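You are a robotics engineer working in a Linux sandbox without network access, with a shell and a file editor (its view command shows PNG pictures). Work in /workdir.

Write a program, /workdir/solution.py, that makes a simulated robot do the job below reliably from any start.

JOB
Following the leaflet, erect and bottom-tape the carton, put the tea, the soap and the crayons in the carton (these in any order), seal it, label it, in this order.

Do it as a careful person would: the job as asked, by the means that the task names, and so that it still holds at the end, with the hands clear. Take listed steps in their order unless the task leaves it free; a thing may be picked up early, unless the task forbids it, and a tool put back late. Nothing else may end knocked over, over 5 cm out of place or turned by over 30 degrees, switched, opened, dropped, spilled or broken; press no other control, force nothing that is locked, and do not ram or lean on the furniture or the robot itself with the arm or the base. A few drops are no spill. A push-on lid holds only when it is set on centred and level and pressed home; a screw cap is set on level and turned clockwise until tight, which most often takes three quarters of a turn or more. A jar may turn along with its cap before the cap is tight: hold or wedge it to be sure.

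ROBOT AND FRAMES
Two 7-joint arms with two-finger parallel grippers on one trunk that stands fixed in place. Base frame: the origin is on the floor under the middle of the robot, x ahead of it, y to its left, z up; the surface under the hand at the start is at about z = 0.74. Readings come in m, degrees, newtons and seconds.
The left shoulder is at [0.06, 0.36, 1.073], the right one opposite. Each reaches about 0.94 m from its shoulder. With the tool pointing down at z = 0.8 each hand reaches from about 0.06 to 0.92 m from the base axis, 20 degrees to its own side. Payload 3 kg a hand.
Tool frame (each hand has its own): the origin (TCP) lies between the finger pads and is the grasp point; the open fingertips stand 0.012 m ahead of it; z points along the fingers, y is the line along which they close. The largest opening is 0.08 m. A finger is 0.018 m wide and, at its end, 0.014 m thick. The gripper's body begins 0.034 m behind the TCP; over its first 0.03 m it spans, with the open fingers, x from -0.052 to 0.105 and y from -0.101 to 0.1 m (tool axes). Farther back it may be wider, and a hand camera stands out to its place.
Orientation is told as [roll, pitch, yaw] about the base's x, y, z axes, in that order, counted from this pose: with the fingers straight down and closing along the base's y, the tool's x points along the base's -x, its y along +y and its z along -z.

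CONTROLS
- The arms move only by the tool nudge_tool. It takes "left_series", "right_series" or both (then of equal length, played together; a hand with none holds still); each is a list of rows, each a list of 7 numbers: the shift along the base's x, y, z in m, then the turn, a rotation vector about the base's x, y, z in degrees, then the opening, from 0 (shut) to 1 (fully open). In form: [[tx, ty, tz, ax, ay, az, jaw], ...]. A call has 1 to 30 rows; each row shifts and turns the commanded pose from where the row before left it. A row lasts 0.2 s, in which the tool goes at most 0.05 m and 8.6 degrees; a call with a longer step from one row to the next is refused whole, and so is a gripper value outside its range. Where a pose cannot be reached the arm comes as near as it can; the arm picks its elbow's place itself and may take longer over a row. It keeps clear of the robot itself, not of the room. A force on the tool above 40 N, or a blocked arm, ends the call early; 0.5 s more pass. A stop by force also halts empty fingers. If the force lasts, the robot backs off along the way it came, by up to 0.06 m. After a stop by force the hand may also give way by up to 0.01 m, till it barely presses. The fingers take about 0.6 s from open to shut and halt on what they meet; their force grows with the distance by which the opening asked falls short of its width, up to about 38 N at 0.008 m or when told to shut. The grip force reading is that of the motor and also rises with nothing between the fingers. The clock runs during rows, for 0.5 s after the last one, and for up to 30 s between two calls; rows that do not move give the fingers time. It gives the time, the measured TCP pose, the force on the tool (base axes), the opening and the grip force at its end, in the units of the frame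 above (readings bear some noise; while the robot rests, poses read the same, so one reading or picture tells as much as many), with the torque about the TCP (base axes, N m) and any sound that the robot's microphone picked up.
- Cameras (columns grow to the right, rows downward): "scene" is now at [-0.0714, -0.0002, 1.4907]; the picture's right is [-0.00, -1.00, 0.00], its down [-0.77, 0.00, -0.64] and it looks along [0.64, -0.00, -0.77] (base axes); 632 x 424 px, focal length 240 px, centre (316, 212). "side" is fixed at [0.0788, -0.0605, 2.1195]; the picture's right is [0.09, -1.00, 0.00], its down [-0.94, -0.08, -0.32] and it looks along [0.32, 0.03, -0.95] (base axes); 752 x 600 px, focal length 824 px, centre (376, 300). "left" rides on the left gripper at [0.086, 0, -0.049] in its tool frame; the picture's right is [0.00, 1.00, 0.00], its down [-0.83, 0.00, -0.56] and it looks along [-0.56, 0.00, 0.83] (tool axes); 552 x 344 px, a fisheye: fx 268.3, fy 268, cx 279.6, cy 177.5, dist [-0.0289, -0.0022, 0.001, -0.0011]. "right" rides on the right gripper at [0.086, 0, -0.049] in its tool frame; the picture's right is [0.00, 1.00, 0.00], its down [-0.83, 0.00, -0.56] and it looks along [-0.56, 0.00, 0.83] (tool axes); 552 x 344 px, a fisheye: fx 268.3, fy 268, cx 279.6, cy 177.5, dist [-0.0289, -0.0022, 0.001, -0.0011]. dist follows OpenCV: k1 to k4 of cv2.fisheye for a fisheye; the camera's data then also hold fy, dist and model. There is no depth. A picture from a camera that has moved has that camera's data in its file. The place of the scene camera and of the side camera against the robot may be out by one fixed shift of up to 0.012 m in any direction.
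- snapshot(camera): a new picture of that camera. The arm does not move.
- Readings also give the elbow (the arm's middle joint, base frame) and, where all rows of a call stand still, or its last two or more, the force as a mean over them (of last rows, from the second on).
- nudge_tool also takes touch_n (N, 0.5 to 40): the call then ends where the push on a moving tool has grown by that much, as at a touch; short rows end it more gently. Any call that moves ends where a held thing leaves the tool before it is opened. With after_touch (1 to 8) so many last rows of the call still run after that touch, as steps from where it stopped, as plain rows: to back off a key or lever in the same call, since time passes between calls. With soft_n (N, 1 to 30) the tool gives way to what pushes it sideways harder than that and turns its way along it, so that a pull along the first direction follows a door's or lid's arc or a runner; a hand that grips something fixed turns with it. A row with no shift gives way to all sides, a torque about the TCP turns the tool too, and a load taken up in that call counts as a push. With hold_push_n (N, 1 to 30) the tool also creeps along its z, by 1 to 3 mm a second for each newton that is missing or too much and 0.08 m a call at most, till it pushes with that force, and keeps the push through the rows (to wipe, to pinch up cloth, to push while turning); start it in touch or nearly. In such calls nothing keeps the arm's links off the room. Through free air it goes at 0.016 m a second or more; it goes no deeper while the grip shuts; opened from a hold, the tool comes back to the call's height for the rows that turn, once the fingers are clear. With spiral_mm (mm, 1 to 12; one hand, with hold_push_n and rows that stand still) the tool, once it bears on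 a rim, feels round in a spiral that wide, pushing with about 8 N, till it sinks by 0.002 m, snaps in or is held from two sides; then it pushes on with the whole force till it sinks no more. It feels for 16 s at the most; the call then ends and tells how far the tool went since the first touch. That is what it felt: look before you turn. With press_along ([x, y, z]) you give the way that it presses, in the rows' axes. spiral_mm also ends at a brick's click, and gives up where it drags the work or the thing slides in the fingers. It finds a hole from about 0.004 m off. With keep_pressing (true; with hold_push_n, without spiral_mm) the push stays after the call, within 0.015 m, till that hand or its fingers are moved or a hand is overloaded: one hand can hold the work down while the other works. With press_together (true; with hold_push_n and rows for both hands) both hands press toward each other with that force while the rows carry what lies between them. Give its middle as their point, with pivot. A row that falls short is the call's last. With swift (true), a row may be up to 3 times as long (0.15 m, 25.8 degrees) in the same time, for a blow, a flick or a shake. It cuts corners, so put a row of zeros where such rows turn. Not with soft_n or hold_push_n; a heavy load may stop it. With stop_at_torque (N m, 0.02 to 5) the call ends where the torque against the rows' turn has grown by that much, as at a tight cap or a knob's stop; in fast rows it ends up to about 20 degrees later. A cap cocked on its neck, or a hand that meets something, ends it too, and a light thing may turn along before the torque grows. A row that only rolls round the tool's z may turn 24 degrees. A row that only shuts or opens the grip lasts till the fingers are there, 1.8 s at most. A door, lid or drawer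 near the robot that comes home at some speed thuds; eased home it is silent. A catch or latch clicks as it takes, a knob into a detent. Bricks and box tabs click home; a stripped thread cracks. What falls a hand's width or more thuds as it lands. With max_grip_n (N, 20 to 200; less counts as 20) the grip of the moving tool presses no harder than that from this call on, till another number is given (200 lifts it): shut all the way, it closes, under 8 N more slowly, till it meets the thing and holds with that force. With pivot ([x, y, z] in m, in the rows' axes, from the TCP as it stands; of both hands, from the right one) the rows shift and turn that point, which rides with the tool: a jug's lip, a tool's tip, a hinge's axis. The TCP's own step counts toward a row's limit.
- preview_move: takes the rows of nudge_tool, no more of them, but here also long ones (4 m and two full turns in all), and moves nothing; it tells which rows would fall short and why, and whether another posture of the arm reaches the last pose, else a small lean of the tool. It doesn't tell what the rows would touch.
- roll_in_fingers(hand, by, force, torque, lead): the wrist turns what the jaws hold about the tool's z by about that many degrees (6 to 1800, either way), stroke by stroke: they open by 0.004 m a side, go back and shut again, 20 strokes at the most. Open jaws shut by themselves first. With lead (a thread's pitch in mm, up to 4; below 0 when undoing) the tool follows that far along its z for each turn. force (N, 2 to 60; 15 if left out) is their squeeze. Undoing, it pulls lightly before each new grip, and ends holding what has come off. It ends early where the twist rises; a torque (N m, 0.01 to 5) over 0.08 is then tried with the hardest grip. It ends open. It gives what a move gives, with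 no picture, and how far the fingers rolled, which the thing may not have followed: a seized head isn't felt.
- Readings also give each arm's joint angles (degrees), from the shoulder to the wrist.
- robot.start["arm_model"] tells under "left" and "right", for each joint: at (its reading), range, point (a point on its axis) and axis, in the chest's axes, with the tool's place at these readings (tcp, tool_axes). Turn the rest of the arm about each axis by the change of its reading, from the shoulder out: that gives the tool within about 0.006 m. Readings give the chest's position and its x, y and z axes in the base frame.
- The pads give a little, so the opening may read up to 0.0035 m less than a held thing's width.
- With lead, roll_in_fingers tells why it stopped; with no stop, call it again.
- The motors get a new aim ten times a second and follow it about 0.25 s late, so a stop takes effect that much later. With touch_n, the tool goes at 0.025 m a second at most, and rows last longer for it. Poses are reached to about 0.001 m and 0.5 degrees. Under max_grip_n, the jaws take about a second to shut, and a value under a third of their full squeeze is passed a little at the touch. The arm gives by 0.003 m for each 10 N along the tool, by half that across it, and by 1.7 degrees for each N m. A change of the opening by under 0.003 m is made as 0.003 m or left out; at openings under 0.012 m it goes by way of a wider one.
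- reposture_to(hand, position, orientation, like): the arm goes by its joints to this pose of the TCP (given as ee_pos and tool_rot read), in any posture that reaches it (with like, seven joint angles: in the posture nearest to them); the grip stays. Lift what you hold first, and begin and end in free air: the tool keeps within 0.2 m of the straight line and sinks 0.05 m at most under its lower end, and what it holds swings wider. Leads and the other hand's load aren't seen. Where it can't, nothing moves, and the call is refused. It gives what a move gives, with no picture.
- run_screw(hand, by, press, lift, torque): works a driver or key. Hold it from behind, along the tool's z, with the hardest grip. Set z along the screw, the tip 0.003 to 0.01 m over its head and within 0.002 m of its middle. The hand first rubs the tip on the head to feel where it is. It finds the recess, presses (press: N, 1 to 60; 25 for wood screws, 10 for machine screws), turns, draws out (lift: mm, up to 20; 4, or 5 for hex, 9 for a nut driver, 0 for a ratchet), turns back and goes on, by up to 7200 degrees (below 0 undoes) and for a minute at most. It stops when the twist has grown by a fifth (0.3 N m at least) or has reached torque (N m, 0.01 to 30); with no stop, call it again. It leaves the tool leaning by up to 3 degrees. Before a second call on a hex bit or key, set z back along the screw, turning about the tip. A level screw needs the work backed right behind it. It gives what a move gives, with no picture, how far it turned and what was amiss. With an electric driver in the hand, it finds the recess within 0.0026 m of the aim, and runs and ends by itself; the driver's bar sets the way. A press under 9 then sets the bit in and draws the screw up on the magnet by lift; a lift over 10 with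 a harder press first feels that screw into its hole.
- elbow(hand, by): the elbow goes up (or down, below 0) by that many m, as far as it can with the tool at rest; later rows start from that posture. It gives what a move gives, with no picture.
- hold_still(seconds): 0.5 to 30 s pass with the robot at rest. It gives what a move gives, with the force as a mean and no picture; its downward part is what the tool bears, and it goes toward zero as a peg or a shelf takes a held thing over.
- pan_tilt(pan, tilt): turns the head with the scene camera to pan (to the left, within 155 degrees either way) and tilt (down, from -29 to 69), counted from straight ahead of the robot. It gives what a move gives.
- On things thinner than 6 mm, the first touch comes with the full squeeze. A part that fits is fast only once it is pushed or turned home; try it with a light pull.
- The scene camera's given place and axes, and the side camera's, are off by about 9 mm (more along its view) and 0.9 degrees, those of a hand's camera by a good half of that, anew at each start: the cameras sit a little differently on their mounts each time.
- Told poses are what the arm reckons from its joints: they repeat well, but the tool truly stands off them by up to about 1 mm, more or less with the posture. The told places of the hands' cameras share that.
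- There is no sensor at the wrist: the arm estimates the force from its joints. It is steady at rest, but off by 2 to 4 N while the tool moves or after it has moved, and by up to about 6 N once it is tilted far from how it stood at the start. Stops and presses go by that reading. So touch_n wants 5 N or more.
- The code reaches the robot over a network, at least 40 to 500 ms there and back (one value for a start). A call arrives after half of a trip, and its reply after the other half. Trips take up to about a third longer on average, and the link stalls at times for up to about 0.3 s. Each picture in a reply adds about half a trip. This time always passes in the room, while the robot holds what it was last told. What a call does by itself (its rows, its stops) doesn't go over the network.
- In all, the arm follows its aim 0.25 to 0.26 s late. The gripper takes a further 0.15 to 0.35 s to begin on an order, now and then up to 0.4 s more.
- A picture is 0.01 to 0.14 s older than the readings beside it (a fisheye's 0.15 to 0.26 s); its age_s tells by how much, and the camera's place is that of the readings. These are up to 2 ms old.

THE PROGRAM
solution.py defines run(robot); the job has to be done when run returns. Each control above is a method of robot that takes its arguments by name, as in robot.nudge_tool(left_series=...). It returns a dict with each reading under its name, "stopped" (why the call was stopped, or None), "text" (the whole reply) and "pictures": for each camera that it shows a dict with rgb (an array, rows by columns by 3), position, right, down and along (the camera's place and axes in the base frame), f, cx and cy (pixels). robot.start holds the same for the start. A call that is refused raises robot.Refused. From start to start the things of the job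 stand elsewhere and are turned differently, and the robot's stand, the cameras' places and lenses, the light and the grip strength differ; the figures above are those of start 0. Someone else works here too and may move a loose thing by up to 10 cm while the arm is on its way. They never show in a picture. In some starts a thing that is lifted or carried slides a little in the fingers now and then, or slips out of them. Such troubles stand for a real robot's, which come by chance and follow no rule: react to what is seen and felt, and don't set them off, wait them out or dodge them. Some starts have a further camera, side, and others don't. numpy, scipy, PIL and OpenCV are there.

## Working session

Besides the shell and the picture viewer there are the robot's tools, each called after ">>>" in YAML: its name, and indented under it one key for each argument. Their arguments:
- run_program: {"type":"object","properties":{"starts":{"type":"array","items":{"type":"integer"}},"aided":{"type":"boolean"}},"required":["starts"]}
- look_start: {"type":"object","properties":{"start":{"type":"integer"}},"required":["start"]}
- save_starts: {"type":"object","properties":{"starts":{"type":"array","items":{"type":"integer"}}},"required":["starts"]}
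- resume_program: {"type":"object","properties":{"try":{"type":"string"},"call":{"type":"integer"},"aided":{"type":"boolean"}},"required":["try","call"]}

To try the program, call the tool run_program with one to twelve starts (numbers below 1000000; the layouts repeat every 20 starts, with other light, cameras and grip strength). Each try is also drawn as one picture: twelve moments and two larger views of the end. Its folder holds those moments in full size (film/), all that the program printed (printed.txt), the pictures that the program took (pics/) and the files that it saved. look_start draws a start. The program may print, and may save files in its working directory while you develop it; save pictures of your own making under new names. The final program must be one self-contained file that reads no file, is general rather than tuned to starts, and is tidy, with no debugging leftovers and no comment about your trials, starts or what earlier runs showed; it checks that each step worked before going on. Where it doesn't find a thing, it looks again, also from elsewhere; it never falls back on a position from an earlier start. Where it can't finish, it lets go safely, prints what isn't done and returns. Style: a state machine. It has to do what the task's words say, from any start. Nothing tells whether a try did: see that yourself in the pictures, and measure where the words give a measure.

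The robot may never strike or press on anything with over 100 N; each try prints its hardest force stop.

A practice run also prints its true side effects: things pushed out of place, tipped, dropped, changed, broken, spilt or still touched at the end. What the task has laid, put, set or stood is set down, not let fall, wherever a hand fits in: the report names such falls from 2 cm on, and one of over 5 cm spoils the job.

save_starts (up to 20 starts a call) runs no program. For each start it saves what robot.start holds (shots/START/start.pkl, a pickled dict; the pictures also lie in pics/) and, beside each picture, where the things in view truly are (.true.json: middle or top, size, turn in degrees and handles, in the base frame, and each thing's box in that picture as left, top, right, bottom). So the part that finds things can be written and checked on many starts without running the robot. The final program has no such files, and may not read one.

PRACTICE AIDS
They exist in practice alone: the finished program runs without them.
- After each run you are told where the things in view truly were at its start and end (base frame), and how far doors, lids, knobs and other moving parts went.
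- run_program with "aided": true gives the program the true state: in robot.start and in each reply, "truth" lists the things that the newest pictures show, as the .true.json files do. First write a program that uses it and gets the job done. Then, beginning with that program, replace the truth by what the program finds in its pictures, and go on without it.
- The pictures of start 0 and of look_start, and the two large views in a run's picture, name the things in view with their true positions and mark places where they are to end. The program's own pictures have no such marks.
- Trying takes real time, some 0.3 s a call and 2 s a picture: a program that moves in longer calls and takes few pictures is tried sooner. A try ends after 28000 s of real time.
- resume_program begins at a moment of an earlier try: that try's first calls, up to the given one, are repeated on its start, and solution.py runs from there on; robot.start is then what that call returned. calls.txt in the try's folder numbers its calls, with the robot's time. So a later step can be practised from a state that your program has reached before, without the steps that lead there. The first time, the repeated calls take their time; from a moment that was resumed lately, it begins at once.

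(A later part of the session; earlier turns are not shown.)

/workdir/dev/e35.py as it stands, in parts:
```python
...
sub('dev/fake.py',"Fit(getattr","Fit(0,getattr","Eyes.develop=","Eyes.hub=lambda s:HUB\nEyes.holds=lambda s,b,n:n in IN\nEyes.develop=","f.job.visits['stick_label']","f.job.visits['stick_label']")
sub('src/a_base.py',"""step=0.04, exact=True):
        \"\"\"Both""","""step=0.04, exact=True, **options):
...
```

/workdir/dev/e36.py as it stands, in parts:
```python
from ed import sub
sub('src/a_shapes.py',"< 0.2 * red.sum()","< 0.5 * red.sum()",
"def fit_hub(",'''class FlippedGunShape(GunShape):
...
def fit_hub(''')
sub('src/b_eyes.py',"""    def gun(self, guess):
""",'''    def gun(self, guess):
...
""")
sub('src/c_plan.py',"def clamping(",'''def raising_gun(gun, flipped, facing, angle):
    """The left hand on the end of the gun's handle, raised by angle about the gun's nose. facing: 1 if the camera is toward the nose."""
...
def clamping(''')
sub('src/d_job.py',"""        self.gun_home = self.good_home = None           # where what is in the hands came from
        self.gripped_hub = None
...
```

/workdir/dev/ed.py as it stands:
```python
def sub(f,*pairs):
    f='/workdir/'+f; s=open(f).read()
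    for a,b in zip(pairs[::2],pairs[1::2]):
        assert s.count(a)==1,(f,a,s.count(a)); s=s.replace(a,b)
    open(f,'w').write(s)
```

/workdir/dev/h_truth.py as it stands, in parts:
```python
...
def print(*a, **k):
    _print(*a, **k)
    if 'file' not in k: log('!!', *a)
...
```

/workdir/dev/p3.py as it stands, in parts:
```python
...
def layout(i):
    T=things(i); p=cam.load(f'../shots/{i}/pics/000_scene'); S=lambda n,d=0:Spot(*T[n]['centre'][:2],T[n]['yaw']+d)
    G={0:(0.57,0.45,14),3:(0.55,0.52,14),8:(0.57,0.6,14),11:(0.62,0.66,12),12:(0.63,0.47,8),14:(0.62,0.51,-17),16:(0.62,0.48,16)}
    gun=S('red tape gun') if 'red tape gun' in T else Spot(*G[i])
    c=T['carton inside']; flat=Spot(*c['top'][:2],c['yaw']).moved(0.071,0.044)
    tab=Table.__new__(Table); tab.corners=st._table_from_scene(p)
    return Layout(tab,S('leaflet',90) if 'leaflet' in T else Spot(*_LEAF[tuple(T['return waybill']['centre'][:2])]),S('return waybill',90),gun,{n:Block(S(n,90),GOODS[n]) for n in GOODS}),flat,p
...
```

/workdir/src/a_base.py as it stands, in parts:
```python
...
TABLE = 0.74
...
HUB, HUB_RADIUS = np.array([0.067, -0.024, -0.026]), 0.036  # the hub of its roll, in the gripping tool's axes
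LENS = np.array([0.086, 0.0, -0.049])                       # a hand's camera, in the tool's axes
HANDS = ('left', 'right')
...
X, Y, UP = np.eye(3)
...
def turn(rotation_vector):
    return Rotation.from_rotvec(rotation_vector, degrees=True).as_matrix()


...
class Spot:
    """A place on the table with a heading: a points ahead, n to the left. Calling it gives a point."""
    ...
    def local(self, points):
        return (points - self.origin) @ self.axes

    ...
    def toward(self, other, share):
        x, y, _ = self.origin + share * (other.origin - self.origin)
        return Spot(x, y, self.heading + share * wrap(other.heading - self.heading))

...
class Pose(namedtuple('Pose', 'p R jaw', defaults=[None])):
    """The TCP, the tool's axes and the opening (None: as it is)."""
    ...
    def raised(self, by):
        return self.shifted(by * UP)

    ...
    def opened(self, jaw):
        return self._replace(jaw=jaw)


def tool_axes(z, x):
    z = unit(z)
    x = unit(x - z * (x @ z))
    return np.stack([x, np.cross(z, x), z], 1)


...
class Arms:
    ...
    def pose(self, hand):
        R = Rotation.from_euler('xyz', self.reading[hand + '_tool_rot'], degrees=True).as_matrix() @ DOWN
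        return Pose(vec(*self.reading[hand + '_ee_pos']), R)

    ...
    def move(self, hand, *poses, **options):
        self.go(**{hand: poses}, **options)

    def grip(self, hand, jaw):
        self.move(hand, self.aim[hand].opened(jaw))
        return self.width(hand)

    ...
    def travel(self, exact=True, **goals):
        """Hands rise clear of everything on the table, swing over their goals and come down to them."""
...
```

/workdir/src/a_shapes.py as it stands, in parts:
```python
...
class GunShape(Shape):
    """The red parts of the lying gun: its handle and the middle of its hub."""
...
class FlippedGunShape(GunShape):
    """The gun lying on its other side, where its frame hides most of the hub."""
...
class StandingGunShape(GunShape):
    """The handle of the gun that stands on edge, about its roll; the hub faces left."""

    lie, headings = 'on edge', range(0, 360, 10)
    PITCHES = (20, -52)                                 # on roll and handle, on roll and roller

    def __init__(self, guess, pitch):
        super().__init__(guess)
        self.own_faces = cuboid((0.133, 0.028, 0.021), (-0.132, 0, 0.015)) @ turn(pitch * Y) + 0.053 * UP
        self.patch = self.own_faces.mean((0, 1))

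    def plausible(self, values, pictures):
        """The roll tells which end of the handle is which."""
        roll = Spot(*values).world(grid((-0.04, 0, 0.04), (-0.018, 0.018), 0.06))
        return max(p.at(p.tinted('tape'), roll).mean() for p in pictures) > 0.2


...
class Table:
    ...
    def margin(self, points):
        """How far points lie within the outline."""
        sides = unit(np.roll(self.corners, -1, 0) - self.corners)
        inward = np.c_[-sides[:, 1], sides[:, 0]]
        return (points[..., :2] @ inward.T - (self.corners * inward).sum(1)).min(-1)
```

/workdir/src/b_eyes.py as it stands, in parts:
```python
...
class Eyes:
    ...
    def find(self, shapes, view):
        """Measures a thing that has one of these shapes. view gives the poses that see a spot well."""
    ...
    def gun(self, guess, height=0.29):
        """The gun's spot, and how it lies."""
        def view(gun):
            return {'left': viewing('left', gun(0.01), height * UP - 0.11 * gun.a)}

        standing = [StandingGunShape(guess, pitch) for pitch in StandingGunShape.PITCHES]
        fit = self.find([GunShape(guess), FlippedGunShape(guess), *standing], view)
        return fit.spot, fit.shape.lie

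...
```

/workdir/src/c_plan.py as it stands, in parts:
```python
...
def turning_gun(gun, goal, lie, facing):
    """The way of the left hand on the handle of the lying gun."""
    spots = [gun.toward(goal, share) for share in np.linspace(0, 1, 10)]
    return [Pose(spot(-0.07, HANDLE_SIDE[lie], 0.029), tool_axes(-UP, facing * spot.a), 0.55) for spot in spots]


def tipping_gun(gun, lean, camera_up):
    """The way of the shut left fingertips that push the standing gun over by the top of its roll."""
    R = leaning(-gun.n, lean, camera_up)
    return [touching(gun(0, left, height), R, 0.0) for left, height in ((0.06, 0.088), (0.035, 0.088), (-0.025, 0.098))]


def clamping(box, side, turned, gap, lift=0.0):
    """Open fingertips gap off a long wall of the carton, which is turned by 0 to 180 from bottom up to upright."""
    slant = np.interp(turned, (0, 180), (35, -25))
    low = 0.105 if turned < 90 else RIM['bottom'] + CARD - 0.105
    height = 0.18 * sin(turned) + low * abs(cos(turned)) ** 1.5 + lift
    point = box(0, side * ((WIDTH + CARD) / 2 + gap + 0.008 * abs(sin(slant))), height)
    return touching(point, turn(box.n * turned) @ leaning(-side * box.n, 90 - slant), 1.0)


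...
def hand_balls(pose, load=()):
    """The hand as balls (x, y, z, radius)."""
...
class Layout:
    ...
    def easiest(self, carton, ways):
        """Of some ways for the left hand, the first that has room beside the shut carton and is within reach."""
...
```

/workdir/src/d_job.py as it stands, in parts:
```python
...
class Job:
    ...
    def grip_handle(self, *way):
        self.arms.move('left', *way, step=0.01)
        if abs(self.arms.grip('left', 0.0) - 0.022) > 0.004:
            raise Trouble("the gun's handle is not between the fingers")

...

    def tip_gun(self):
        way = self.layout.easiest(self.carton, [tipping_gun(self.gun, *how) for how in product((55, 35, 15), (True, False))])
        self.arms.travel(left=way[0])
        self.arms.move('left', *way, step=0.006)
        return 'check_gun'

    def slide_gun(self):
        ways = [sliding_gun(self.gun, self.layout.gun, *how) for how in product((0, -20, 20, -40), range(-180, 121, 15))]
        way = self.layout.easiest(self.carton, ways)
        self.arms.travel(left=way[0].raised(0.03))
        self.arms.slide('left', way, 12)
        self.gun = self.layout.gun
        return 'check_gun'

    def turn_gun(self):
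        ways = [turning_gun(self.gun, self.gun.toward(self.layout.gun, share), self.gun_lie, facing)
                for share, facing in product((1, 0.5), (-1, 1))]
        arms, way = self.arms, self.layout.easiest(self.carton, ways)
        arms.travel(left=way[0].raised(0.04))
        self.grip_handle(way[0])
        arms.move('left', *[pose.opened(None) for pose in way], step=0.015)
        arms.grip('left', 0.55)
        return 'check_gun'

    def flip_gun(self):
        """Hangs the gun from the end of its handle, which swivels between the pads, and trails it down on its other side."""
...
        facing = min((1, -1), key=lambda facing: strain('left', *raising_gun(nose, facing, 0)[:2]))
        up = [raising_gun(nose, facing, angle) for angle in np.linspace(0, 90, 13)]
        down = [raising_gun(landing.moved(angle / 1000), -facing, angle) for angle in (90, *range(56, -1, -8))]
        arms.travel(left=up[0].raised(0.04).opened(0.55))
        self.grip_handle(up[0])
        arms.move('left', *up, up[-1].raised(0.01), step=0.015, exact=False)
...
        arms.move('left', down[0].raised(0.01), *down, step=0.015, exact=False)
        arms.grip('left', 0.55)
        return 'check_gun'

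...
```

>>> resume_program:
  try: "087_start105"
  call: 511
  aided: true

```text
start 105: the program ran to its end; ended at 1263 s after 96 calls; force stops 1, the hardest at 54 N; side effects: return gun on the floor; picture: runs/090_start105/film.png
truly, at the start (base frame, m): tea middle [0.694, -0.08, 0.77], turned 84.0 degrees; carton inside top [0.527, 0.257, 0.813], turned -108.0 degrees; soap middle [0.446, -0.202, 0.757], turned -64.0 degrees; crayons middle [0.468, -0.385, 0.754], turned -136.0 degrees; return waybill middle [0.615, -0.24, 0.815], turned -90.0 degrees; carton left bottom flap middle [0.5, 0.298, 0.748], turned to 0.0 degrees (shut 90.0, open 0.0); carton left wall middle [0.579, 0.272, 0.748], turned to 2.0 degrees (shut 90.0, open 0.0); red tape gun middle [0.584, 0.454, 0.769], turned 10.0 degrees; carton front bottom flap middle [0.487, 0.27, 0.742], turned to 0.0 degrees (shut 90.0, open 0.0); carton left top flap middle [0.657, 0.246, 0.748], turned to 0.0 degrees (shut 90.0, open 0.0); carton front top flap middle [0.651, 0.216, 0.742], turned to 0.0 degrees (shut 90.0, open 0.0); label feeder middle [0.641, -0.24, 0.777], turned -90.0 degrees; carton back wall middle [0.525, 0.11, 0.751], turned to 178.0 degrees (shut 90.0, open 0.0); carton back bottom flap middle [0.443, 0.138, 0.751], turned to 0.0 degrees (shut 90.0, open 0.0); carton back top flap middle [0.607, 0.083, 0.751], turned to 0.0 degrees (shut 90.0, open 0.0); carton right bottom flap middle [0.437, 0.108, 0.744], turned to -0.0 degrees (shut 90.0, open 0.0)
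truly, at the end (base frame, m): carton middle [0.527, 0.121, 0.792], turned -4.0 degrees; tea middle [0.473, 0.056, 0.777], turned -95.0 degrees; carton inside top [0.522, 0.05, 0.748], turned -4.0 degrees; soap middle [0.565, 0.049, 0.764], turned -94.0 degrees; crayons middle [0.567, 0.049, 0.795], turned 86.0 degrees; return waybill middle [0.615, -0.24, 0.815], turned -90.0 degrees; label feeder middle [0.641, -0.24, 0.777], turned -90.0 degrees
truly, parts that move: carton left bottom flap turns from 90 (shut) to 0 (open) degrees: 0 at the start, 0 to 110.4 on the way, 89.7 at the end; carton left wall turns from 90 (shut) to 0 (open) degrees: 2 at the start, 2 to 135 on the way, 87.4 at the end; carton front bottom flap turns from 90 (shut) to 0 (open) degrees: 0 at the start, -78.8 to 90.9 on the way, 90 at the end; carton left top flap turns from 90 (shut) to 0 (open) degrees: 0 at the start, -0.9 to 110 on the way, 90 at the end; carton front top flap turns from 90 (shut) to 0 (open) degrees: 0 at the start, -115.7 to 90.9 on the way, 90.3 at the end; carton back wall turns from 90 (shut) to 0 (open) degrees: 178 at the start, 45 to 178 on the way, 92.6 at the end; carton back bottom flap turns from 90 (shut) to 0 (open) degrees: 0 at the start, -79.8 to 90.3 on the way, 90 at the end; carton back top flap turns from 90 (shut) to 0 (open) degrees: 0 at the start, -115 to 90.3 on the way, 90.3 at the end
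check_gun: no picture shows the tape gun
stopped at inspect
```

```bash
cd /workdir; bash L 090_start105 278 920 | cut -c1-150 | grep -E "see gun|==|tip_gun|!!" | head -40
```

```text
   see gun  516 334 -86 on edge ERR 3.3 -15 0.6 (0.24, 0.13, 119, False) (0.7, 0.27, 1736, False) (0.95, 0.43, 3994, True) (0.87, 0.49, 7860, True) (0
== tip_gun @520
521 tip_gun+2 t1096 L F1,0,0 w79.8 
522 tip_gun+2 repos t1099 L F1,-3,-2 w79.8 R F-1,0,0 w80.0 
523 tip_gun+2 t1101 L F1,-2,-2 w0.0 
524 tip_gun+3 t1105 L F2,-3,-2 w0.0 
== check_gun @524
   see gun  475 332 -90 on edge ERR 1.8 -15 -2.0 (0.39, 0.18, 825, False) (0.68, 0.11, 122, False) (0.92, 0.31, 3227, True) (0.65, 0.3, 5070, False) (
== tip_gun @539
540 tip_gun+2 t1130 L F1,-1,-1 w79.6 
541 tip_gun+2 repos t1133 L F0,-2,-1 w79.6 R F0,2,0 w80.0 
542 tip_gun+2 t1135 L F2,-2,-2 w0.0 
543 tip_gun+3 t1140 L F3,-3,0 w0.0 
== check_gun @543
   see gun  430 334 -88 on edge ERR 3.9 -15 0.7 (0.45, 0.13, 584, False) (0.94, 0.23, 1774, False) (0.96, 0.29, 3231, False) (0.77, 0.4, 7155, True) (
== tip_gun @553
554 tip_gun+2 t1159 L F1,-2,-1 w79.6 
555 tip_gun+2 repos t1161 L F1,-1,0 w79.6 R F0,0,-1 w80.0 
556 tip_gun+2 t1163 L F0,-3,-1 w0.0 
557 tip_gun+3 t1167 L F2,-2,0 w0.0 
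== check_gun @557
   see gun  394 332 -93 on edge ERR 2.3 -16 -1.0 (0.39, 0.23, 1348, False) (0.37, 0.08, -129, False) (0.97, 0.21, 2531, False) (0.82, 0.41, 7376, True
== tip_gun @562
563 tip_gun+2 t1178 L F0,0,1 w80.0 
564 tip_gun+2 repos t1181 L F-1,-2,-1 w80.0 R F0,0,0 w80.0 
565 tip_gun+2 t1183 L F1,-3,0 w0.0 
566 tip_gun+3 t1187 L F1,-2,0 w0.0 heard: thud 
== check_gun @566
   see gun FAILED [(0.0, 0.0, 0, False), (0.0, 0.0, 0, False), (0.0, 0.0, 0, False), (-0.98, 0.49, 92, False), (-0.73, 0.11, -1818, False), (-0.68, 0.
!! check_gun: no picture shows the tape gun
== recover @601
== inspect @607
!! stopped at inspect
```

```bash
cd /workdir; python3 - <<'EOF'
import sys; sys.path.insert(0,'dev')
from ed import sub
s=open('src/c_plan.py').read()
a=s.index('def tipping_gun('); b=s.index('def clamping(')
s=s[:a]+'''def tipping_gun(gun, lie, side, facing):
    """The way of the left hand that takes the standing gun by its handle and tilts it to one side, past its balance."""
    stance, edge = STANCES[lie], gun(0, side * 0.026)
    tilts = [turn(-side * angle * gun.a) for angle in np.linspace(0, stance.tilt, 6)]
    return [Pose(edge + tilt @ (gun(*stance.grip) - edge), tilt @ tool_axes(-UP, facing * gun.a), 0.9) for tilt in tilts]


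'''+s[b:]
open('src/c_plan.py','w').write(s)
sub('src/a_base.py', "LENS = np", """Stance = namedtuple('Stance', 'pitch grip tilt')            # of the gun on edge, about its roll; how far a hand can tilt it
STANCES = {'on its back': Stance(20, (-0.115, 0, 0.038), 36), 'on its head': Stance(-52, (-0.09, 0, 0.21), 55)}
LENS = np""")
sub('src/a_shapes.py', """    lie, headings = 'on edge', range(0, 360, 10)
    PITCHES = (20, -52)                                 # on roll and handle, on roll and roller

    def __init__(self, guess, pitch):
""", """    headings = range(0, 360, 10)

    def __init__(self, guess, lie):
""", "turn(pitch * Y)", "turn(STANCES[lie].pitch * Y)", "self.patch = self.own_faces.mean((0, 1))", "self.lie, self.patch = lie, self.own_faces.mean((0, 1))")
sub('src/b_eyes.py', """        standing = [StandingGunShape(guess, pitch) for pitch in StandingGunShape.PITCHES]
        fit = self.find([GunShape(guess), FlippedGunShape(guess), *standing], view)
""", """        fit = self.find([GunShape(guess), FlippedGunShape(guess), *[StandingGunShape(guess, lie) for lie in STANCES]], view)
""")
s=open('src/d_job.py').read()
a=s.index('    def tip_gun(self):'); b=s.index('    def slide_gun(self)')
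s=s[:a]+'''    def lead_gun(self, ways):
        """Takes the gun by its handle along the easiest of some ways, without lifting it."""
        way = self.layout.easiest(self.carton, ways)
        self.arms.travel(left=way[0].raised(0.04))
        self.grip_handle(way[0])
        self.arms.move('left', *[pose.opened(None) for pose in way], step=0.015)
        self.arms.grip('left', way[0].jaw)
        return 'check_gun'

    def tip_gun(self):
        margins = {side: self.layout.table.margin(self.gun(0, side * 0.09)) for side in (-1, 1)}
        sides = [side for side in margins if margins[side] >= min(0.04, max(margins.values()))]
        return self.lead_gun([tipping_gun(self.gun, self.gun_lie, *how) for how in product(sides, (-1, 1))])

'''+s[b:]
a=s.index('    def turn_gun(self):'); b=s.index('    def flip_gun(self)')
s=s[:a]+'''    def turn_gun(self):
        return self.lead_gun([turning_gun(self.gun, self.gun.toward(self.layout.gun, share), self.gun_lie, facing)
                              for share, facing in product((1, 0.5), (-1, 1))])

'''+s[b:]
open('src/d_job.py','w').write(s)
sub('src/d_job.py', "if abs(self.arms.grip('left', 0.0) - 0.022) > 0.004:", "if not 0.018 < self.arms.grip('left', 0.0) < 0.034:")
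EOF
cat > dev/w8.py <<'EOF'
from pr import *
g=Spot(0.5,0.4,0)
for lie in STANCES:
  for facing in (-1,1):
    way=tipping_gun(g,lie,-1,facing); B=hand_balls(way[0]); L=g.local(B[:,:3])
    print(lie,facing,'table',round(min((hand_balls(p)[:,2]-hand_balls(p)[:,3]).min() for p in way)-TABLE,3),'roll',round((np.hypot(L[:,0],L[:,2]-0.053)-0.053-B[:,3])[abs(L[:,1])<0.05].min(),3))
EOF
cd dev; python3 w8.py
```

```text
on its back -1 table 0.01 roll 0.016
on its back 1 table 0.01 roll -0.016
on its head -1 table 0.085 roll 0.117
on its head 1 table 0.085 roll 0.117
```

```bash
cd /workdir; cat B; wc -l src/*.py; cat src/d_job.py
```

```text
#!/usr/bin/env python3
"""B [truth] [stop=a,b] [resume=RUN@CALL] [extra=file] | B final"""
import sys, glob, pickle
a = dict((x.split('=') + [''])[:2] for x in sys.argv[1:])
s = '\n\n\n'.join(open(f).read().strip('\n') for f in sorted(glob.glob('/workdir/src/*.py'))) + '\n'
if 'final' not in a:
    s = s.replace("        if area > 200 and covered", "        self.dbg = round(float(covered / (area + 1)), 2), round(float(shown / (length + 1)), 2), round(fine(best))\n        if area > 200 and covered")
    s = s.replace("    def world(self, points):", "    def __repr__(self):\n        return f'({self.x:.3f}, {self.y:.3f}) heading {self.heading:.1f}'\n\n    def world(self, points):")
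    res = None
    if 'resume' in a:
        r, c = a['resume'].split('@'); st = pickle.load(open(glob.glob(f'/workdir/runs/{int(r.split("_")[0]):03d}_start{(r+"_*").split("_")[1]}/states.pkl')[0], 'rb'))[int(c)]
        if 'state' in a: st[0]['state'] = a['state']
        res = (int(c), pickle.dumps(st))
    s += f"\nTRUTH = {'truth' in a}; STOP = {a.get('stop', '').split(',')}; RESUME = {res!r}\n"
    s += open('/workdir/dev/h_log.py').read() + open('/workdir/dev/h_truth.py').read()
    if 'extra' in a: s += open(a['extra']).read()
open('/workdir/solution.py', 'w').write(s); compile(s, 'solution.py', 'exec')
  345 src/a_base.py
  146 src/a_pic.py
  298 src/a_shapes.py
  160 src/b_eyes.py
  406 src/c_plan.py
  584 src/d_job.py
 1939 total
# ---------------------------------------------------------------------------- the job

class Job:
    """The state machine. Each state is a method that returns the name of the next one.

    It begins with survey > make_room > lay_out > stand_up. From there on, inspect looks at the carton
    after each step and picks the next one, or the same one again:
      erecting   square, place_tube
      shutting   spread, fold_ends, fold_sides, centre
      taping     take_gun > tape > return_gun > check_gun (> tip_gun, slide_gun, turn_gun, flip_gun if it fell), check_tape
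      packing    turn_over, spread, pack; then shutting and taping once more
      labelling  check_label > place_parcel > take_label > stick_label > dab_label, finish
    Any trouble leads to recover, too much of it to give_up.
    """

    STEPS = ('erect the carton', 'tape the bottom', *(f'pack the {name}' for name in GOODS), 'tape the top', 'label the carton')
    MOST_VISITS = 9

    def __init__(self, robot):
        self.arms = Arms(robot)
        self.eyes = Eyes(robot, self.arms)
        self.state, self.failed, self.visits, self.done = 'survey', None, Counter(), set()
        self.layout = self.flat = None
        self.carton = self.before = None                # the carton as last seen or expected, and as it was before the step
        self.good_home = None                           # the pose in which the good in the hand was taken up
        self.gun = self.gripped_hub = None              # where the gun last lay while it is in use, and how it is held
        self.gun_lie = 'hub up'
        self.doubted = None                             # the spot of a thing that the last look before a grip did not find
        self.packed, self.sounded_right, self.dabbed = {}, False, False

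    def run(self):
        while self.state:
            self.visits[self.state] += 1
            if self.state not in ('inspect', 'check_gun') and self.visits[self.state] > self.MOST_VISITS:
                self.state = 'give_up'
            try:
                self.state = getattr(self, self.state)()
            except (Trouble, self.arms.robot.Refused) as trouble:
                print(f'{self.state}: {trouble}')
                self.failed, self.state = self.state, 'recover'
        missing = [step for step in self.STEPS if step not in self.done] + ['put the tape gun back'] * bool(self.gun)
        print('Not done: ' + ', '.join(missing) if missing else 'The carton is packed, sealed and labelled.')

    def expect(self, **changes):
        self.before, self.carton = self.carton, self.carton._replace(**changes)

    def look_at_carton(self):
        """Measures the carton. Tells whether it stands."""
        seen = self.eyes.carton(*filter(None, (self.carton, self.before)))
        self.flat, self.carton, self.before = (None, seen, None) if isinstance(seen, Carton) else (seen, None, None)
        return self.carton is not None

    def askew(self):
        return self.carton.end == 'bottom' and self.carton.skew < 83 and max(self.carton.flaps) < 20

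    def inspect(self):
        if not self.look_at_carton():
            return 'lay_out'
        box, _, flaps, end = self.carton
        if flaps == SEALED:
            return 'check_tape'
        if self.askew():
            return 'square' if box.heading > 35 else 'place_tube'
        self.done.add('erect the carton')
        if min(flaps) > (40 if self.visits['fold_sides'] < 4 else 30):
            return 'take_gun' if box.near(self.layout.work, 0.01, 5) or self.visits['centre'] > 2 else 'centre'
        if not box.near(self.layout.work, *((0.015, 5) if end == 'bottom' and abs(flaps[2]) < 10 else (0.05, 20))):
            return 'place_tube'
        if end == 'top':
            self.layout.open_carton = box
            for name in [name for name in self.layout.goods if self.eyes.holds(box, name) and self.visits['pack']]:
                self.packed[name] = self.layout.goods.pop(name)
                self.done.add(f'pack the {name}')
            if self.layout.goods:
                return 'pack' if max(flaps[2:]) < -52 else 'spread'
        if min(flaps[:2]) < 40:
            return 'fold_ends' if max(flaps[2:]) < -23 else 'spread'
        return 'fold_sides'

    def check_tape(self):
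        """The seam is seen taped shut. If a tab is in doubt it is taped once more, and if the doubt stays it is reported."""
        box, _, _, end = self.carton
        if f'tape the {end}' in self.done or self.sounded_right and self.eyes.taped(box, RIM[end]):
            self.done.add(f'tape the {end}')
        elif self.visits['tape'] < 2:
            return 'take_gun'
        return 'turn_over' if end == 'bottom' else 'check_label'

    def check_label(self):
        if not self.eyes.labelled(label_place(self.carton.box), RIM['top'] + CARD):
            return 'place_parcel'
        if not self.dabbed:
            return 'dab_label'
        self.done.add('label the carton')
        return 'finish'

    def finish(self):
        self.arms.park()

    # ---- trouble

    def confirm(self, name, spot, in_place):
        """Ends the step if the last look before a grip misses the thing, unless it has just been measured there anew."""
        doubted, self.doubted = self.doubted, None
        if not in_place and not (doubted and doubted.near(spot, 0.005, 180)):
            self.doubted = spot
            raise Trouble(f'someone has moved the {name}')

    def holds_gun(self):
        return self.gripped_hub is not None and self.arms.holds('left')

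    def withdraw(self):
        """Puts a good in the hand back, and takes the hands away from the work."""
        arms = self.arms
        arms.wait(1)                                    # fingers that have lost a thing take a moment to shut
        if arms.holds('right') and self.good_home:
            self.set_down(self.good_home)
        free = [h for h in HANDS if not (h == 'left' and self.holds_gun())]
        arms.go(**{h: [arms.aim[h].opened(min(arms.width(h) / 0.08 + 0.2, 1))] for h in free})
        arms.go(**{h: [arms.aim[h].shifted(-0.015 * arms.aim[h].R[:, 2])] for h in free}, exact=False)
        arms.park(*free)

    def recover(self):
        self.withdraw()
        if self.holds_gun():
            return 'return_gun'
        if self.gun and self.failed != 'check_gun':
            return 'check_gun'
        return 'inspect' if self.carton else 'make_room' if self.layout and self.layout.work else 'survey'

    def give_up(self):
        for action in self.withdraw, self.drop_nothing, self.withdraw:
            with suppress(Trouble, self.arms.robot.Refused):
                action()

    def drop_nothing(self):
        """Lowers whatever the hands still hold till it rests on something."""
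        self.gripped_hub = self.good_home = None
        for hand in filter(self.arms.holds, HANDS):
            self.arms.lower(hand, self.arms.aim[hand].at_height(0.02))

    # ---- getting ready

    def survey(self):
        self.layout, self.flat = self.eyes.survey()
        self.layout.choose_places(self.flat)
        return 'make_room'

    def make_room(self):
        names = self.layout.in_the_way()
        if not names:
            return 'lay_out'
        name = max(names, key=lambda name: round(self.layout.best_grip(name, MOVING)[2], 3))
        self.layout.goods[name] = self.eyes.good(name, self.layout.goods[name])
        if name in self.layout.in_the_way():
            self.put_aside(name)
        return 'make_room'

    def put_aside(self, name):
        pose, spot, room = self.layout.best_grip(name, MOVING)
        if room < 0.001:
            return self.drag(name)
        goal, room = self.layout.free_place(name)
        if room < 0:
            raise Trouble(f'there is no room to put the {name} aside')
        self.take_good(name, pose)
        self.set_down(Pose(goal.world(spot.local(pose.p)), goal.axes @ spot.axes.T @ pose.R, pose.jaw))
        self.layout.goods[name].spot = goal
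        if not self.eyes.good_in_place(name, self.layout.goods[name]):
            self.layout.goods[name] = self.eyes.good(name, self.layout.goods[name])

    def drag(self, name):
        arms, (pose, shift) = self.arms, self.layout.best_drag(name)
        arms.travel(right=pose.raised(0.02))
        arms.press('right', pose, 9)
        arms.move('right', arms.aim['right'].shifted(shift), step=0.006)

    def take_good(self, name, pose):
        good = self.layout.goods[name]
        self.arms.travel(right=pose.raised(0.05))
        self.confirm(name, good.spot, self.eyes.good_in_place(name, good))
        self.arms.move('right', pose, step=0.015)
        if abs(self.arms.grip('right', 0.0) - good.size[1]) > 0.006:
            raise Trouble(f'the fingers have missed the {name}')
        self.good_home = pose

    def set_down(self, pose):
        self.arms.travel(right=pose.raised(0.02).opened(None))
        self.arms.lower('right', pose.raised(0.001))
        self.arms.grip('right', pose.jaw)
        self.good_home = None
        self.arms.move('right', pose.raised(0.1))

    # ---- erecting the carton

    def lay_out(self):
        """Slides the flat carton under the left fingertips to where it is opened, its bottom flaps toward the robot."""
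        arms, goal = self.arms, self.layout.stand.moved(by=-90)
        self.flat = flat = self.eyes.flat(self.flat)
        if flat.near(goal, 0.025, 10):
            return 'stand_up'
        by = wrap(goal.heading - flat.heading)
        by += 3 * np.sign(by)                           # the card lags behind the fingers
        yaw = -60 - by / 2
        if not flat.near(goal, 0.04, 180):              # both fingers bear only if they slide abreast
            yaw += wrap(heading_of(goal.origin - flat.origin) - yaw, 180)
            yaw += 180 * (yaw < -185) - 180 * (yaw > 55)
            by = np.clip(yaw + by, -185, 55) - yaw
        way = [flat] + [Spot(goal.x, goal.y, flat.heading + part) for part in np.linspace(0, by, 7)]
        self.flat = way[-1]
        way = [touching(spot(0.02, 0, 0.011), leaning(level(yaw + spot.heading - flat.heading), 0), 1.0) for spot in way]
        arms.park('right')
        arms.travel(left=way[0].raised(0.025))
        self.confirm('flat carton', flat, self.eyes.flat_in_place(flat))
        arms.slide('left', way, 11)
        return 'lay_out'

    def stand_up(self):
        """Lifts a bottom flap, stands the carton up by it and swings it open once, after which it stands by itself."""
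        arms, flat, stand = self.arms, self.flat, self.layout.stand
        arms.travel(left=pinning(flat, 0.025), right=lifting_flap(flat, 3, 0.082).raised(0.02))
        arms.go([pinning(flat, 0.002)], [lifting_flap(flat, 3, 0.082)], step=0.005)
        arms.move('right', *[lifting_flap(flat, a, 0.066) for a in (3, 12, 25, 40, 55)],
                  lifting_flap(flat, 65, 0.064), lifting_flap(flat, 65, 0.042), step=0.006)
        grip = arms.aim['right']._replace(p=flat(0.049, -0.049 - 0.047 * cos(65), 0.01 + 0.047 * sin(65)), jaw=0.0)
        arms.move('right', grip, step=0.008)
        if not 0.0015 < arms.grip('right', 0.0) < 0.006:
            raise Trouble('the bottom flap is not between the fingers')
        self.before, self.carton = flat, Carton(stand.moved(by=72), 40, (0, 0, 0, -27), 'bottom')
        swinging, holding = opening(stand, 3)
        ready = swinging.shifted(0.02 * stand.a)
        arms.move('left', arms.aim['left'].raised(0.05), ready.shifted(0.1 * stand.n))
        arms.move('right', Pose(grip.p + 0.08 * UP + 0.03 * flat.n, lifting_flap(flat, 0, 0).R), holding.raised(0.015), step=0.02)
        arms.move('right', holding.raised(0.015), holding.raised(0.015), holding, step=0.005)
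        arms.move('left', ready, step=0.02)
        arms.go(*zip(*[opening(stand, skew) for skew in np.linspace(3, 90, 10)]), step=0.008)
        arms.wait(2)
        arms.go(*zip(*[opening(stand, skew) for skew in np.linspace(90, 35, 6)]), step=0.008)
        arms.grip('right', 0.5)
        arms.go([arms.aim['left'].shifted(0.08 * stand.n)], [arms.aim['right'].raised(0.07)])
        return 'inspect'

    def square(self):
        """Pushes the sharp corners together well past square, so that the tube springs back to square."""
        box, skew, *_ = self.carton
        self.carton = self.carton._replace(box=Spot(box.x, box.y, heading_of(LENGTH * box.a + WIDTH * level(box.heading + skew)) - 35), skew=88)
        self.arms.travel(**dict(zip(HANDS, squeezing(box, skew, skew, 0.03))))
        self.arms.go(*zip(*[squeezing(box, skew, angle) for angle in np.linspace(skew, 135, 10)]), step=0.008)
        self.arms.wait(2)
        self.arms.go(*zip(*[squeezing(box, skew, angle) for angle in np.linspace(135, 60, 6)]), step=0.008)
        return 'inspect'

    def place_tube(self):
        """Takes the tube by its front flap to the work place, or back to where it can be squared."""
        arms, carton = self.arms, self.carton
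        goal = self.layout.stand.moved(by=52) if self.askew() else self.layout.work
        way = [holding_front_flap(carton.box.toward(goal, share), *carton[1:]) for share in np.linspace(0, 1, 10)]
        arms.park('right')
        arms.travel(left=way[0].opened(0.6))
        if arms.grip('left', 0.0) < 0.0015:
            raise Trouble('the front flap is not between the fingers')
        arms.move('left', *[pose.raised(0.002) for pose in way], way[-1], step=0.02)
        arms.grip('left', 0.4)
        self.carton = carton._replace(box=goal)
        return 'inspect'

    # ---- shutting an end
< truncated lines 293-314 >
..., rim = self.carton.box, RIM[self.carton.end]
        flaps = list(self.carton.flaps)
        standing, end = (0, -1) if flaps[0] < 40 else (1, 1)
        angles = np.linspace(flaps[standing], 90, 10)
        way = [folding_end(box, rim, end, angle, np.interp(angle, (20, 60), (0.068, 0.074))) for angle in angles]
        self.arms.travel(left=Arms.PARK['left'], right=way[0].raised(0.015))
        self.arms.move('right', *way, step=0.004)
        self.arms.move('right', *[folding_end(box, rim, end, angle, 0.059, 0.013) for angle in (100, 110)], step=0.008)
        self.arms.move('right', *[folding_end(box, rim, end, angle, 0.075) for angle in range(90, 39, -10)], step=0.015)
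        flaps[standing] = 54
        self.carton = self.carton._replace(flaps=tuple(flaps))
        return 'inspect'

    def fold_sides(self):
        """Folds the long flaps over the short ones, which are held down for it, and creases them."""
        arms, box, rim = self.arms, self.carton.box, RIM[self.carton.end]
        starts = {h: max(angle - 15, -80) for h, angle in zip(HANDS, self.carton.flaps[2:])}
        arms.travel(left=beside_flap(box, rim, 1, starts['left']), right=holding_ends(box, rim, -0.08))
        if max(self.carton.flaps[2:]) < 25:
            arms.move('right', holding_ends(box, rim, 0.02), step=0.01)
        for hand, side in SIDE.items():
            if hand == 'right':
                arms.travel(right=beside_flap(box, rim, side, starts[hand]))
            way = [folding_side(box, rim, side, angle) for angle in np.linspace(starts[hand], 90, 14)]
            arms.move(hand, *way, way[-1].raised(-0.007), step=0.008)
        arms.wait(8)
        arms.go(*[[folding_side(box, rim, side, angle) for angle in (75, 60, 45, 30, 10)] for side in (1, -1)])
        self.carton = self.carton._replace(flaps=(88, 88, 48, 48))
        return 'inspect'

    def slide(self, goal):
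        """Slides the carton between both hands."""
        box, rim = self.carton.box, RIM[self.carton.end]

        def both(spot, gap):
            return [[pushing(spot, rim, side, gap)] for side in (1, -1)]

        self.arms.travel(**{h: way[0] for h, way in zip(HANDS, both(box, 0.012))})
        self.arms.go(*both(box, -0.002), step=0.005)
        self.carton = self.carton._replace(box=goal)
        self.arms.go(*both(goal, -0.002), step=0.01)
        self.arms.go(*both(goal, 0.012), step=0.01)
        return 'inspect'

    def centre(self):
        return self.slide(self.layout.work)

    # ---- taping

    def gun_way(self):
        """From over the gun's place to beside the carton. The gun is rolled on edge first, where its weight cannot twist it."""
        box, lying = self.carton.box, gripping_gun(self.gun, 44)
        on_edge, hanging = taping(box.moved(left=0.1), RIM['bottom'], ((0.14, 0.18, 150, 0), (0.0, 0.1, 100, 0)))
        return lying.at_height(0.2), on_edge._replace(p=vec(0.62, self.layout.gun.y / 2 + 0.12, TABLE + 0.44)), hanging

    def grip_handle(self, *way):
        self.arms.move('left', *way, step=0.01)
        if not 0.018 < self.arms.grip('left', 0.0) < 0.034:
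            raise Trouble("the gun's handle is not between the fingers")

    def lift_gun(self):
        arms, gun = self.arms, self.gun
        pose = gripping_gun(gun).opened(0.55)
        behind = pose.shifted(-0.012 * gun.a)
        arms.travel(left=behind.raised(0.06)._replace(R=turn(30 * UP) @ pose.R))
        arms.move('left', behind.raised(0.06))
        self.confirm('tape gun', gun, self.eyes.gun_in_place(gun))
        self.grip_handle(behind, pose)
        self.gripped_hub = self.eyes.hub()
        arms.move('left', *[gripping_gun(gun, rolled) for rolled in range(4, 45, 4)], exact=False)

    def take_gun(self):
        in_use = self.gun
        self.gun, self.gun_lie = self.eyes.gun(in_use or self.layout.gun)
        if not in_use:                                  # its place is where it is found, at a heading that the wrist can take
            self.layout.gun = Spot(self.gun.x, self.gun.y, np.clip(self.gun.heading, -3, 30))
        if self.gun_lie != 'hub up' or not self.gun.near(self.layout.gun, 0.1, 10):
            return 'check_gun'
        self.lift_gun()
        lifted, on_edge, hanging = self.gun_way()
        self.arms.move('left', lifted, on_edge, step=0.025, exact=False)
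        self.arms.straighten('left')
        self.arms.cross('left', hanging)
        return 'tape'

    def tape(self):
        """Runs the gun up the near wall, along the seam and down the far wall, while the right hand holds the carton."""
        arms, box, rim = self.arms, self.carton.box, RIM[self.carton.end]
        if not self.eyes.carton(self.carton).box.near(box, 0.008, 3):
            raise Trouble('the carton has been moved')
        slip = self.eyes.gun_slip(self.gripped_hub)
        if (abs(slip) > (0.01, 4)).any():
            raise Trouble('the gun has slipped in the fingers')
        slip[1] += 1.5                                  # the twist at the near wall makes it pivot
        twist = np.interp(arms.reading['left_grasp_force'], (20, 38), (22, 15))

        def roll(way, step):
            arms.move('left', *taping(box, rim, way, slip, twist, self.carton.skew), step=step)
            return arms.heard

        arms.heard = ''
        arms.travel(right=holding_seam(box, rim, -0.06))
        arms.press('right', holding_seam(box, rim, 0.004), 25)
        self.expect(flaps=SEALED)
        roll(TAPE_START, 0.025)
        self.sounded_right = False
        caught = 'rip' in roll(TAPE_NEAR, 0.005)
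        roll(TAPE_CORNER, 0.005)
        slip = self.eyes.gun_slip(self.gripped_hub)
        landing = taping(box, rim, TAPE_LAND, slip)[0]
        arms.press('left', landing.raised(0.005), arms.force('left')[2] + 10)
        felt = vec(arms.aim['left'].p[2] - landing.p[2], 0)
        slip += felt
        roll(TAPE_LAND, 0.005)
        clear = holding_lid(box, rim, -0.05)
        arms.move('right', arms.aim['right'].raised(0.02), arms.aim['right'].raised(0.04).shifted(-0.14 * box.n),
                  clear.shifted(0.06 * box.a - 0.12 * box.n))
        slip = self.eyes.gun_slip(self.gripped_hub) + felt
        roll(TAPE_TOP, 0.008)
        arms.move('right', clear)
        arms.press('right', holding_lid(box, rim, 0.004), 20)
        slip = self.eyes.gun_slip(self.gripped_hub) + felt + (0, 1)
        torn = 'snap' in roll(TAPE_FAR, 0.005)
        arms.heard = ''
        for stage in TAPE_CUT:
            if 'snap' in roll([stage], 0.005):
                self.sounded_right = caught and not torn
                break
        roll([(*stage[:3], 0), *TAPE_END], 0.02)
        arms.park('right')
        return 'return_gun'

    def return_gun(self):
        _, on_edge, hanging = self.gun_way()
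        self.arms.move('left', self.arms.aim['left'].at_height(hanging.p[2] - TABLE - 0.02), exact=False)
        if self.arms.aim['left'].R[2, 0] < -0.4:
            self.arms.cross('left', hanging)
            self.arms.cross('left', on_edge)
        self.gun = self.layout.gun
        pose = gripping_gun(self.gun)
        self.arms.move('left', pose.raised(0.15), pose.raised(0.06), step=0.025, exact=False)
        self.arms.lower('left', pose)
        self.arms.grip('left', 0.55)
        self.arms.move('left', self.arms.aim['left'].shifted(-0.012 * self.gun.a))
        return 'check_gun'

    def check_gun(self):
        """Sees that the gun lies at its place. If it has fallen, picks the next step that brings it back."""
        home, self.gripped_hub = self.layout.gun, None
        self.gun, self.gun_lie = self.eyes.gun(self.gun, 0.34)      # from above its handle, should that stand up
        if self.gun_lie == 'on edge':
            remedy = 'tip_gun'
        elif np.linalg.norm(self.gun(*GUN_ROLL) - home(*GUN_ROLL)) > 0.06:
            remedy = 'slide_gun'
        elif not self.gun.near(home, 0.03, 8):
            remedy = 'turn_gun'
        elif self.gun_lie == 'hub down':
            remedy = 'flip_gun'
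        else:
            self.gun = None
            return 'inspect'
        return remedy if self.visits[remedy] < 4 else 'inspect'

    def lead_gun(self, ways):
        """Takes the gun by its handle along the easiest of some ways, without lifting it."""
        way = self.layout.easiest(self.carton, ways)
        self.arms.travel(left=way[0].raised(0.04))
        self.grip_handle(way[0])
        self.arms.move('left', *[pose.opened(None) for pose in way], step=0.015)
        self.arms.grip('left', way[0].jaw)
        return 'check_gun'

    def tip_gun(self):
        margins = {side: self.layout.table.margin(self.gun(0, side * 0.09)) for side in (-1, 1)}
        sides = [side for side in margins if margins[side] >= min(0.04, max(margins.values()))]
        return self.lead_gun([tipping_gun(self.gun, self.gun_lie, *how) for how in product(sides, (-1, 1))])

    def slide_gun(self):
        ways = [sliding_gun(self.gun, self.layout.gun, *how) for how in product((0, -20, 20, -40), range(-180, 121, 15))]
        way = self.layout.easiest(self.carton, ways)
        self.arms.travel(left=way[0].raised(0.03))
        self.arms.slide('left', way, 12)
        self.gun = self.layout.gun
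        return 'check_gun'

    def turn_gun(self):
        return self.lead_gun([turning_gun(self.gun, self.gun.toward(self.layout.gun, share), self.gun_lie, facing)
                              for share, facing in product((1, 0.5), (-1, 1))])

    def flip_gun(self):
        """Hangs the gun from the end of its handle, which swivels between the pads, and trails it down on its other side."""
        arms, nose, landing = self.arms, self.gun.moved(0.156, HANDLE_SIDE['hub down']), Spot(0.66, self.layout.gun.y, 0)
        facing = min((1, -1), key=lambda facing: strain('left', *raising_gun(nose, facing, 0)[:2]))
        up = [raising_gun(nose, facing, angle) for angle in np.linspace(0, 90, 13)]
        down = [raising_gun(landing.moved(angle / 1000), -facing, angle) for angle in (90, *range(56, -1, -8))]
        arms.travel(left=up[0].raised(0.04).opened(0.55))
        self.grip_handle(up[0])
        arms.move('left', *up, up[-1].raised(0.01), step=0.015, exact=False)
        self.gun = landing.moved(-0.156, -HANDLE_SIDE['hub up'])
        arms.move('left', down[0].raised(0.01), *down, step=0.015, exact=False)
        arms.grip('left', 0.55)
        return 'check_gun'

    # ---- turning it upright and packing it

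    def turn_over(self):
        """Clamps the carton between the open fingertips of both hands and turns it end over end."""
        arms, box, work = self.arms, self.carton.box, self.layout.work

        def both(*stages):
            return [[clamping(box.toward(work, stage[0] / 180), side, *stage) for stage in stages] for side in (1, -1)]

        arms.travel(**{h: way[0] for h, way in zip(HANDS, both((0, 0.02)))})
        arms.go(*both((0, -0.005)), step=0.005)
        self.expect(box=work, skew=180 - self.carton.skew, flaps=(0, 0, 0, 0), end='top')
        arms.go(*both(*[(turned, -0.005, 0.008) for turned in np.linspace(0, 180, 30)]))
        arms.go(*both((180, -0.005)), step=0.004)
        arms.go(*both((180, 0.025)), step=0.01)
        self.visits = Counter(turn_over=self.visits['turn_over'])
        return 'inspect'

    def pack(self):
        arms, layout, box = self.arms, self.layout, self.carton.box
        name = next(iter(layout.goods))
        good = layout.goods[name] = self.eyes.good(name, layout.goods[name])
        style, (ahead, yaw) = packing_style(name, good.size), BERTHS[name]
        pose, _, room = layout.best_grip(name, [style])
        if room < 0.003:
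            self.put_aside(name)
            return 'pack'
        arms.park('left')
        self.take_good(name, pose)
        floor = 2 * CARD + (self.packed['soap'].size[2] if name == 'crayons' else 0)
        down = Pose(box(ahead, 0, max(0.069, floor + good.size[2] + style.over_top - 0.002)), leaning(level(box.heading + yaw), 0))
        arms.travel(right=down.raised(0.035))
        arms.lower('right', down)
        arms.grip('right', pose.jaw)
        self.good_home = None
        arms.move('right', down.at_height(0.26))
        return 'inspect'

    # ---- labelling

    def place_parcel(self):
        """Slides the sealed carton between both hands to where it leaves room at the feeder."""
        box = self.carton.box
        goal = self.layout.labelling_place(box)
        if box.near(goal, 0.015, 180) or self.visits['place_parcel'] > 2:
            return 'take_label'
        return self.slide(goal)

    def take_label(self):
        """Pinches the end of the label that stands out of the feeder and peels it off."""
        arms, top = self.arms, FEEDER[2]
        arms.park('left')
        self.layout.label = label = self.eyes.label(self.layout.label)
        ready = holding_label(label, -0.08, top + 0.005, 0.4)
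        arms.travel(right=ready)
        arms.move('right', holding_label(label, -0.04, top + 0.005), holding_label(label, -0.04, top + 0.013), step=0.006)
        arms.move('right', holding_label(label, -0.042, top + 0.017, 0.2))
        arms.move('right', holding_label(label, -0.044, top + 0.021, 0.0))
        arms.grip('right', 0.0)
        arms.move('right', holding_label(label, -0.04, top + 0.09), step=0.005)
        arms.move('right', holding_label(label, -0.04, top + 0.2))
        if arms.width('right') < 0.00005:
            raise Trouble('the label is not between the fingers')
        return 'stick_label'

    def stick_label(self):
        """Sets the label's free end on the front flap, pins it there and lets go."""
        arms, lid = self.arms, RIM['top'] + CARD
        label = label_place(self.carton.box)
        start = laying_label(label, lid, 0)
        arms.travel(left=pressing_label(label, 0.04, -0.16, lid + 0.04))
        arms.move('right', start.raised(0.1), start.raised(0.015))
        arms.move('right', start, laying_label(label, lid, 0.02), step=0.004)
        arms.move('left', pressing_label(label, 0.04, -0.012, lid + 0.03), step=0.02)
        arms.go([pressing_label(label, 0.04, -0.012, lid - 0.002)], [laying_label(label, lid, 0.04)], step=0.004)
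        arms.grip('right', 0.25)
        arms.move('right', arms.aim['right'].shifted(-0.04 * label.a), step=0.004)
        arms.move('right', arms.aim['right'].shifted(0.14 * label.n + 0.03 * UP))
        return 'dab_label'

    def dab_label(self):
        arms, label, lid = self.arms, label_place(self.carton.box), RIM['top'] + CARD
        if np.linalg.norm(arms.aim['left'].p - label(up=lid)) > 0.06:
            arms.travel(left=pressing_label(label, 0.04, 0, lid + 0.02))
        for left in (0, -0.02, 0.02):
            arms.move('left', *[pressing_label(label, ahead, left, lid + height)
                                for ahead in np.linspace(0.04, -0.04, 5) for height in (0.02, 0.003, -0.002, -0.002, 0.02)], step=0.012)
        self.dabbed = True
        return 'inspect'


def run(robot):
    Job(robot).run()
```

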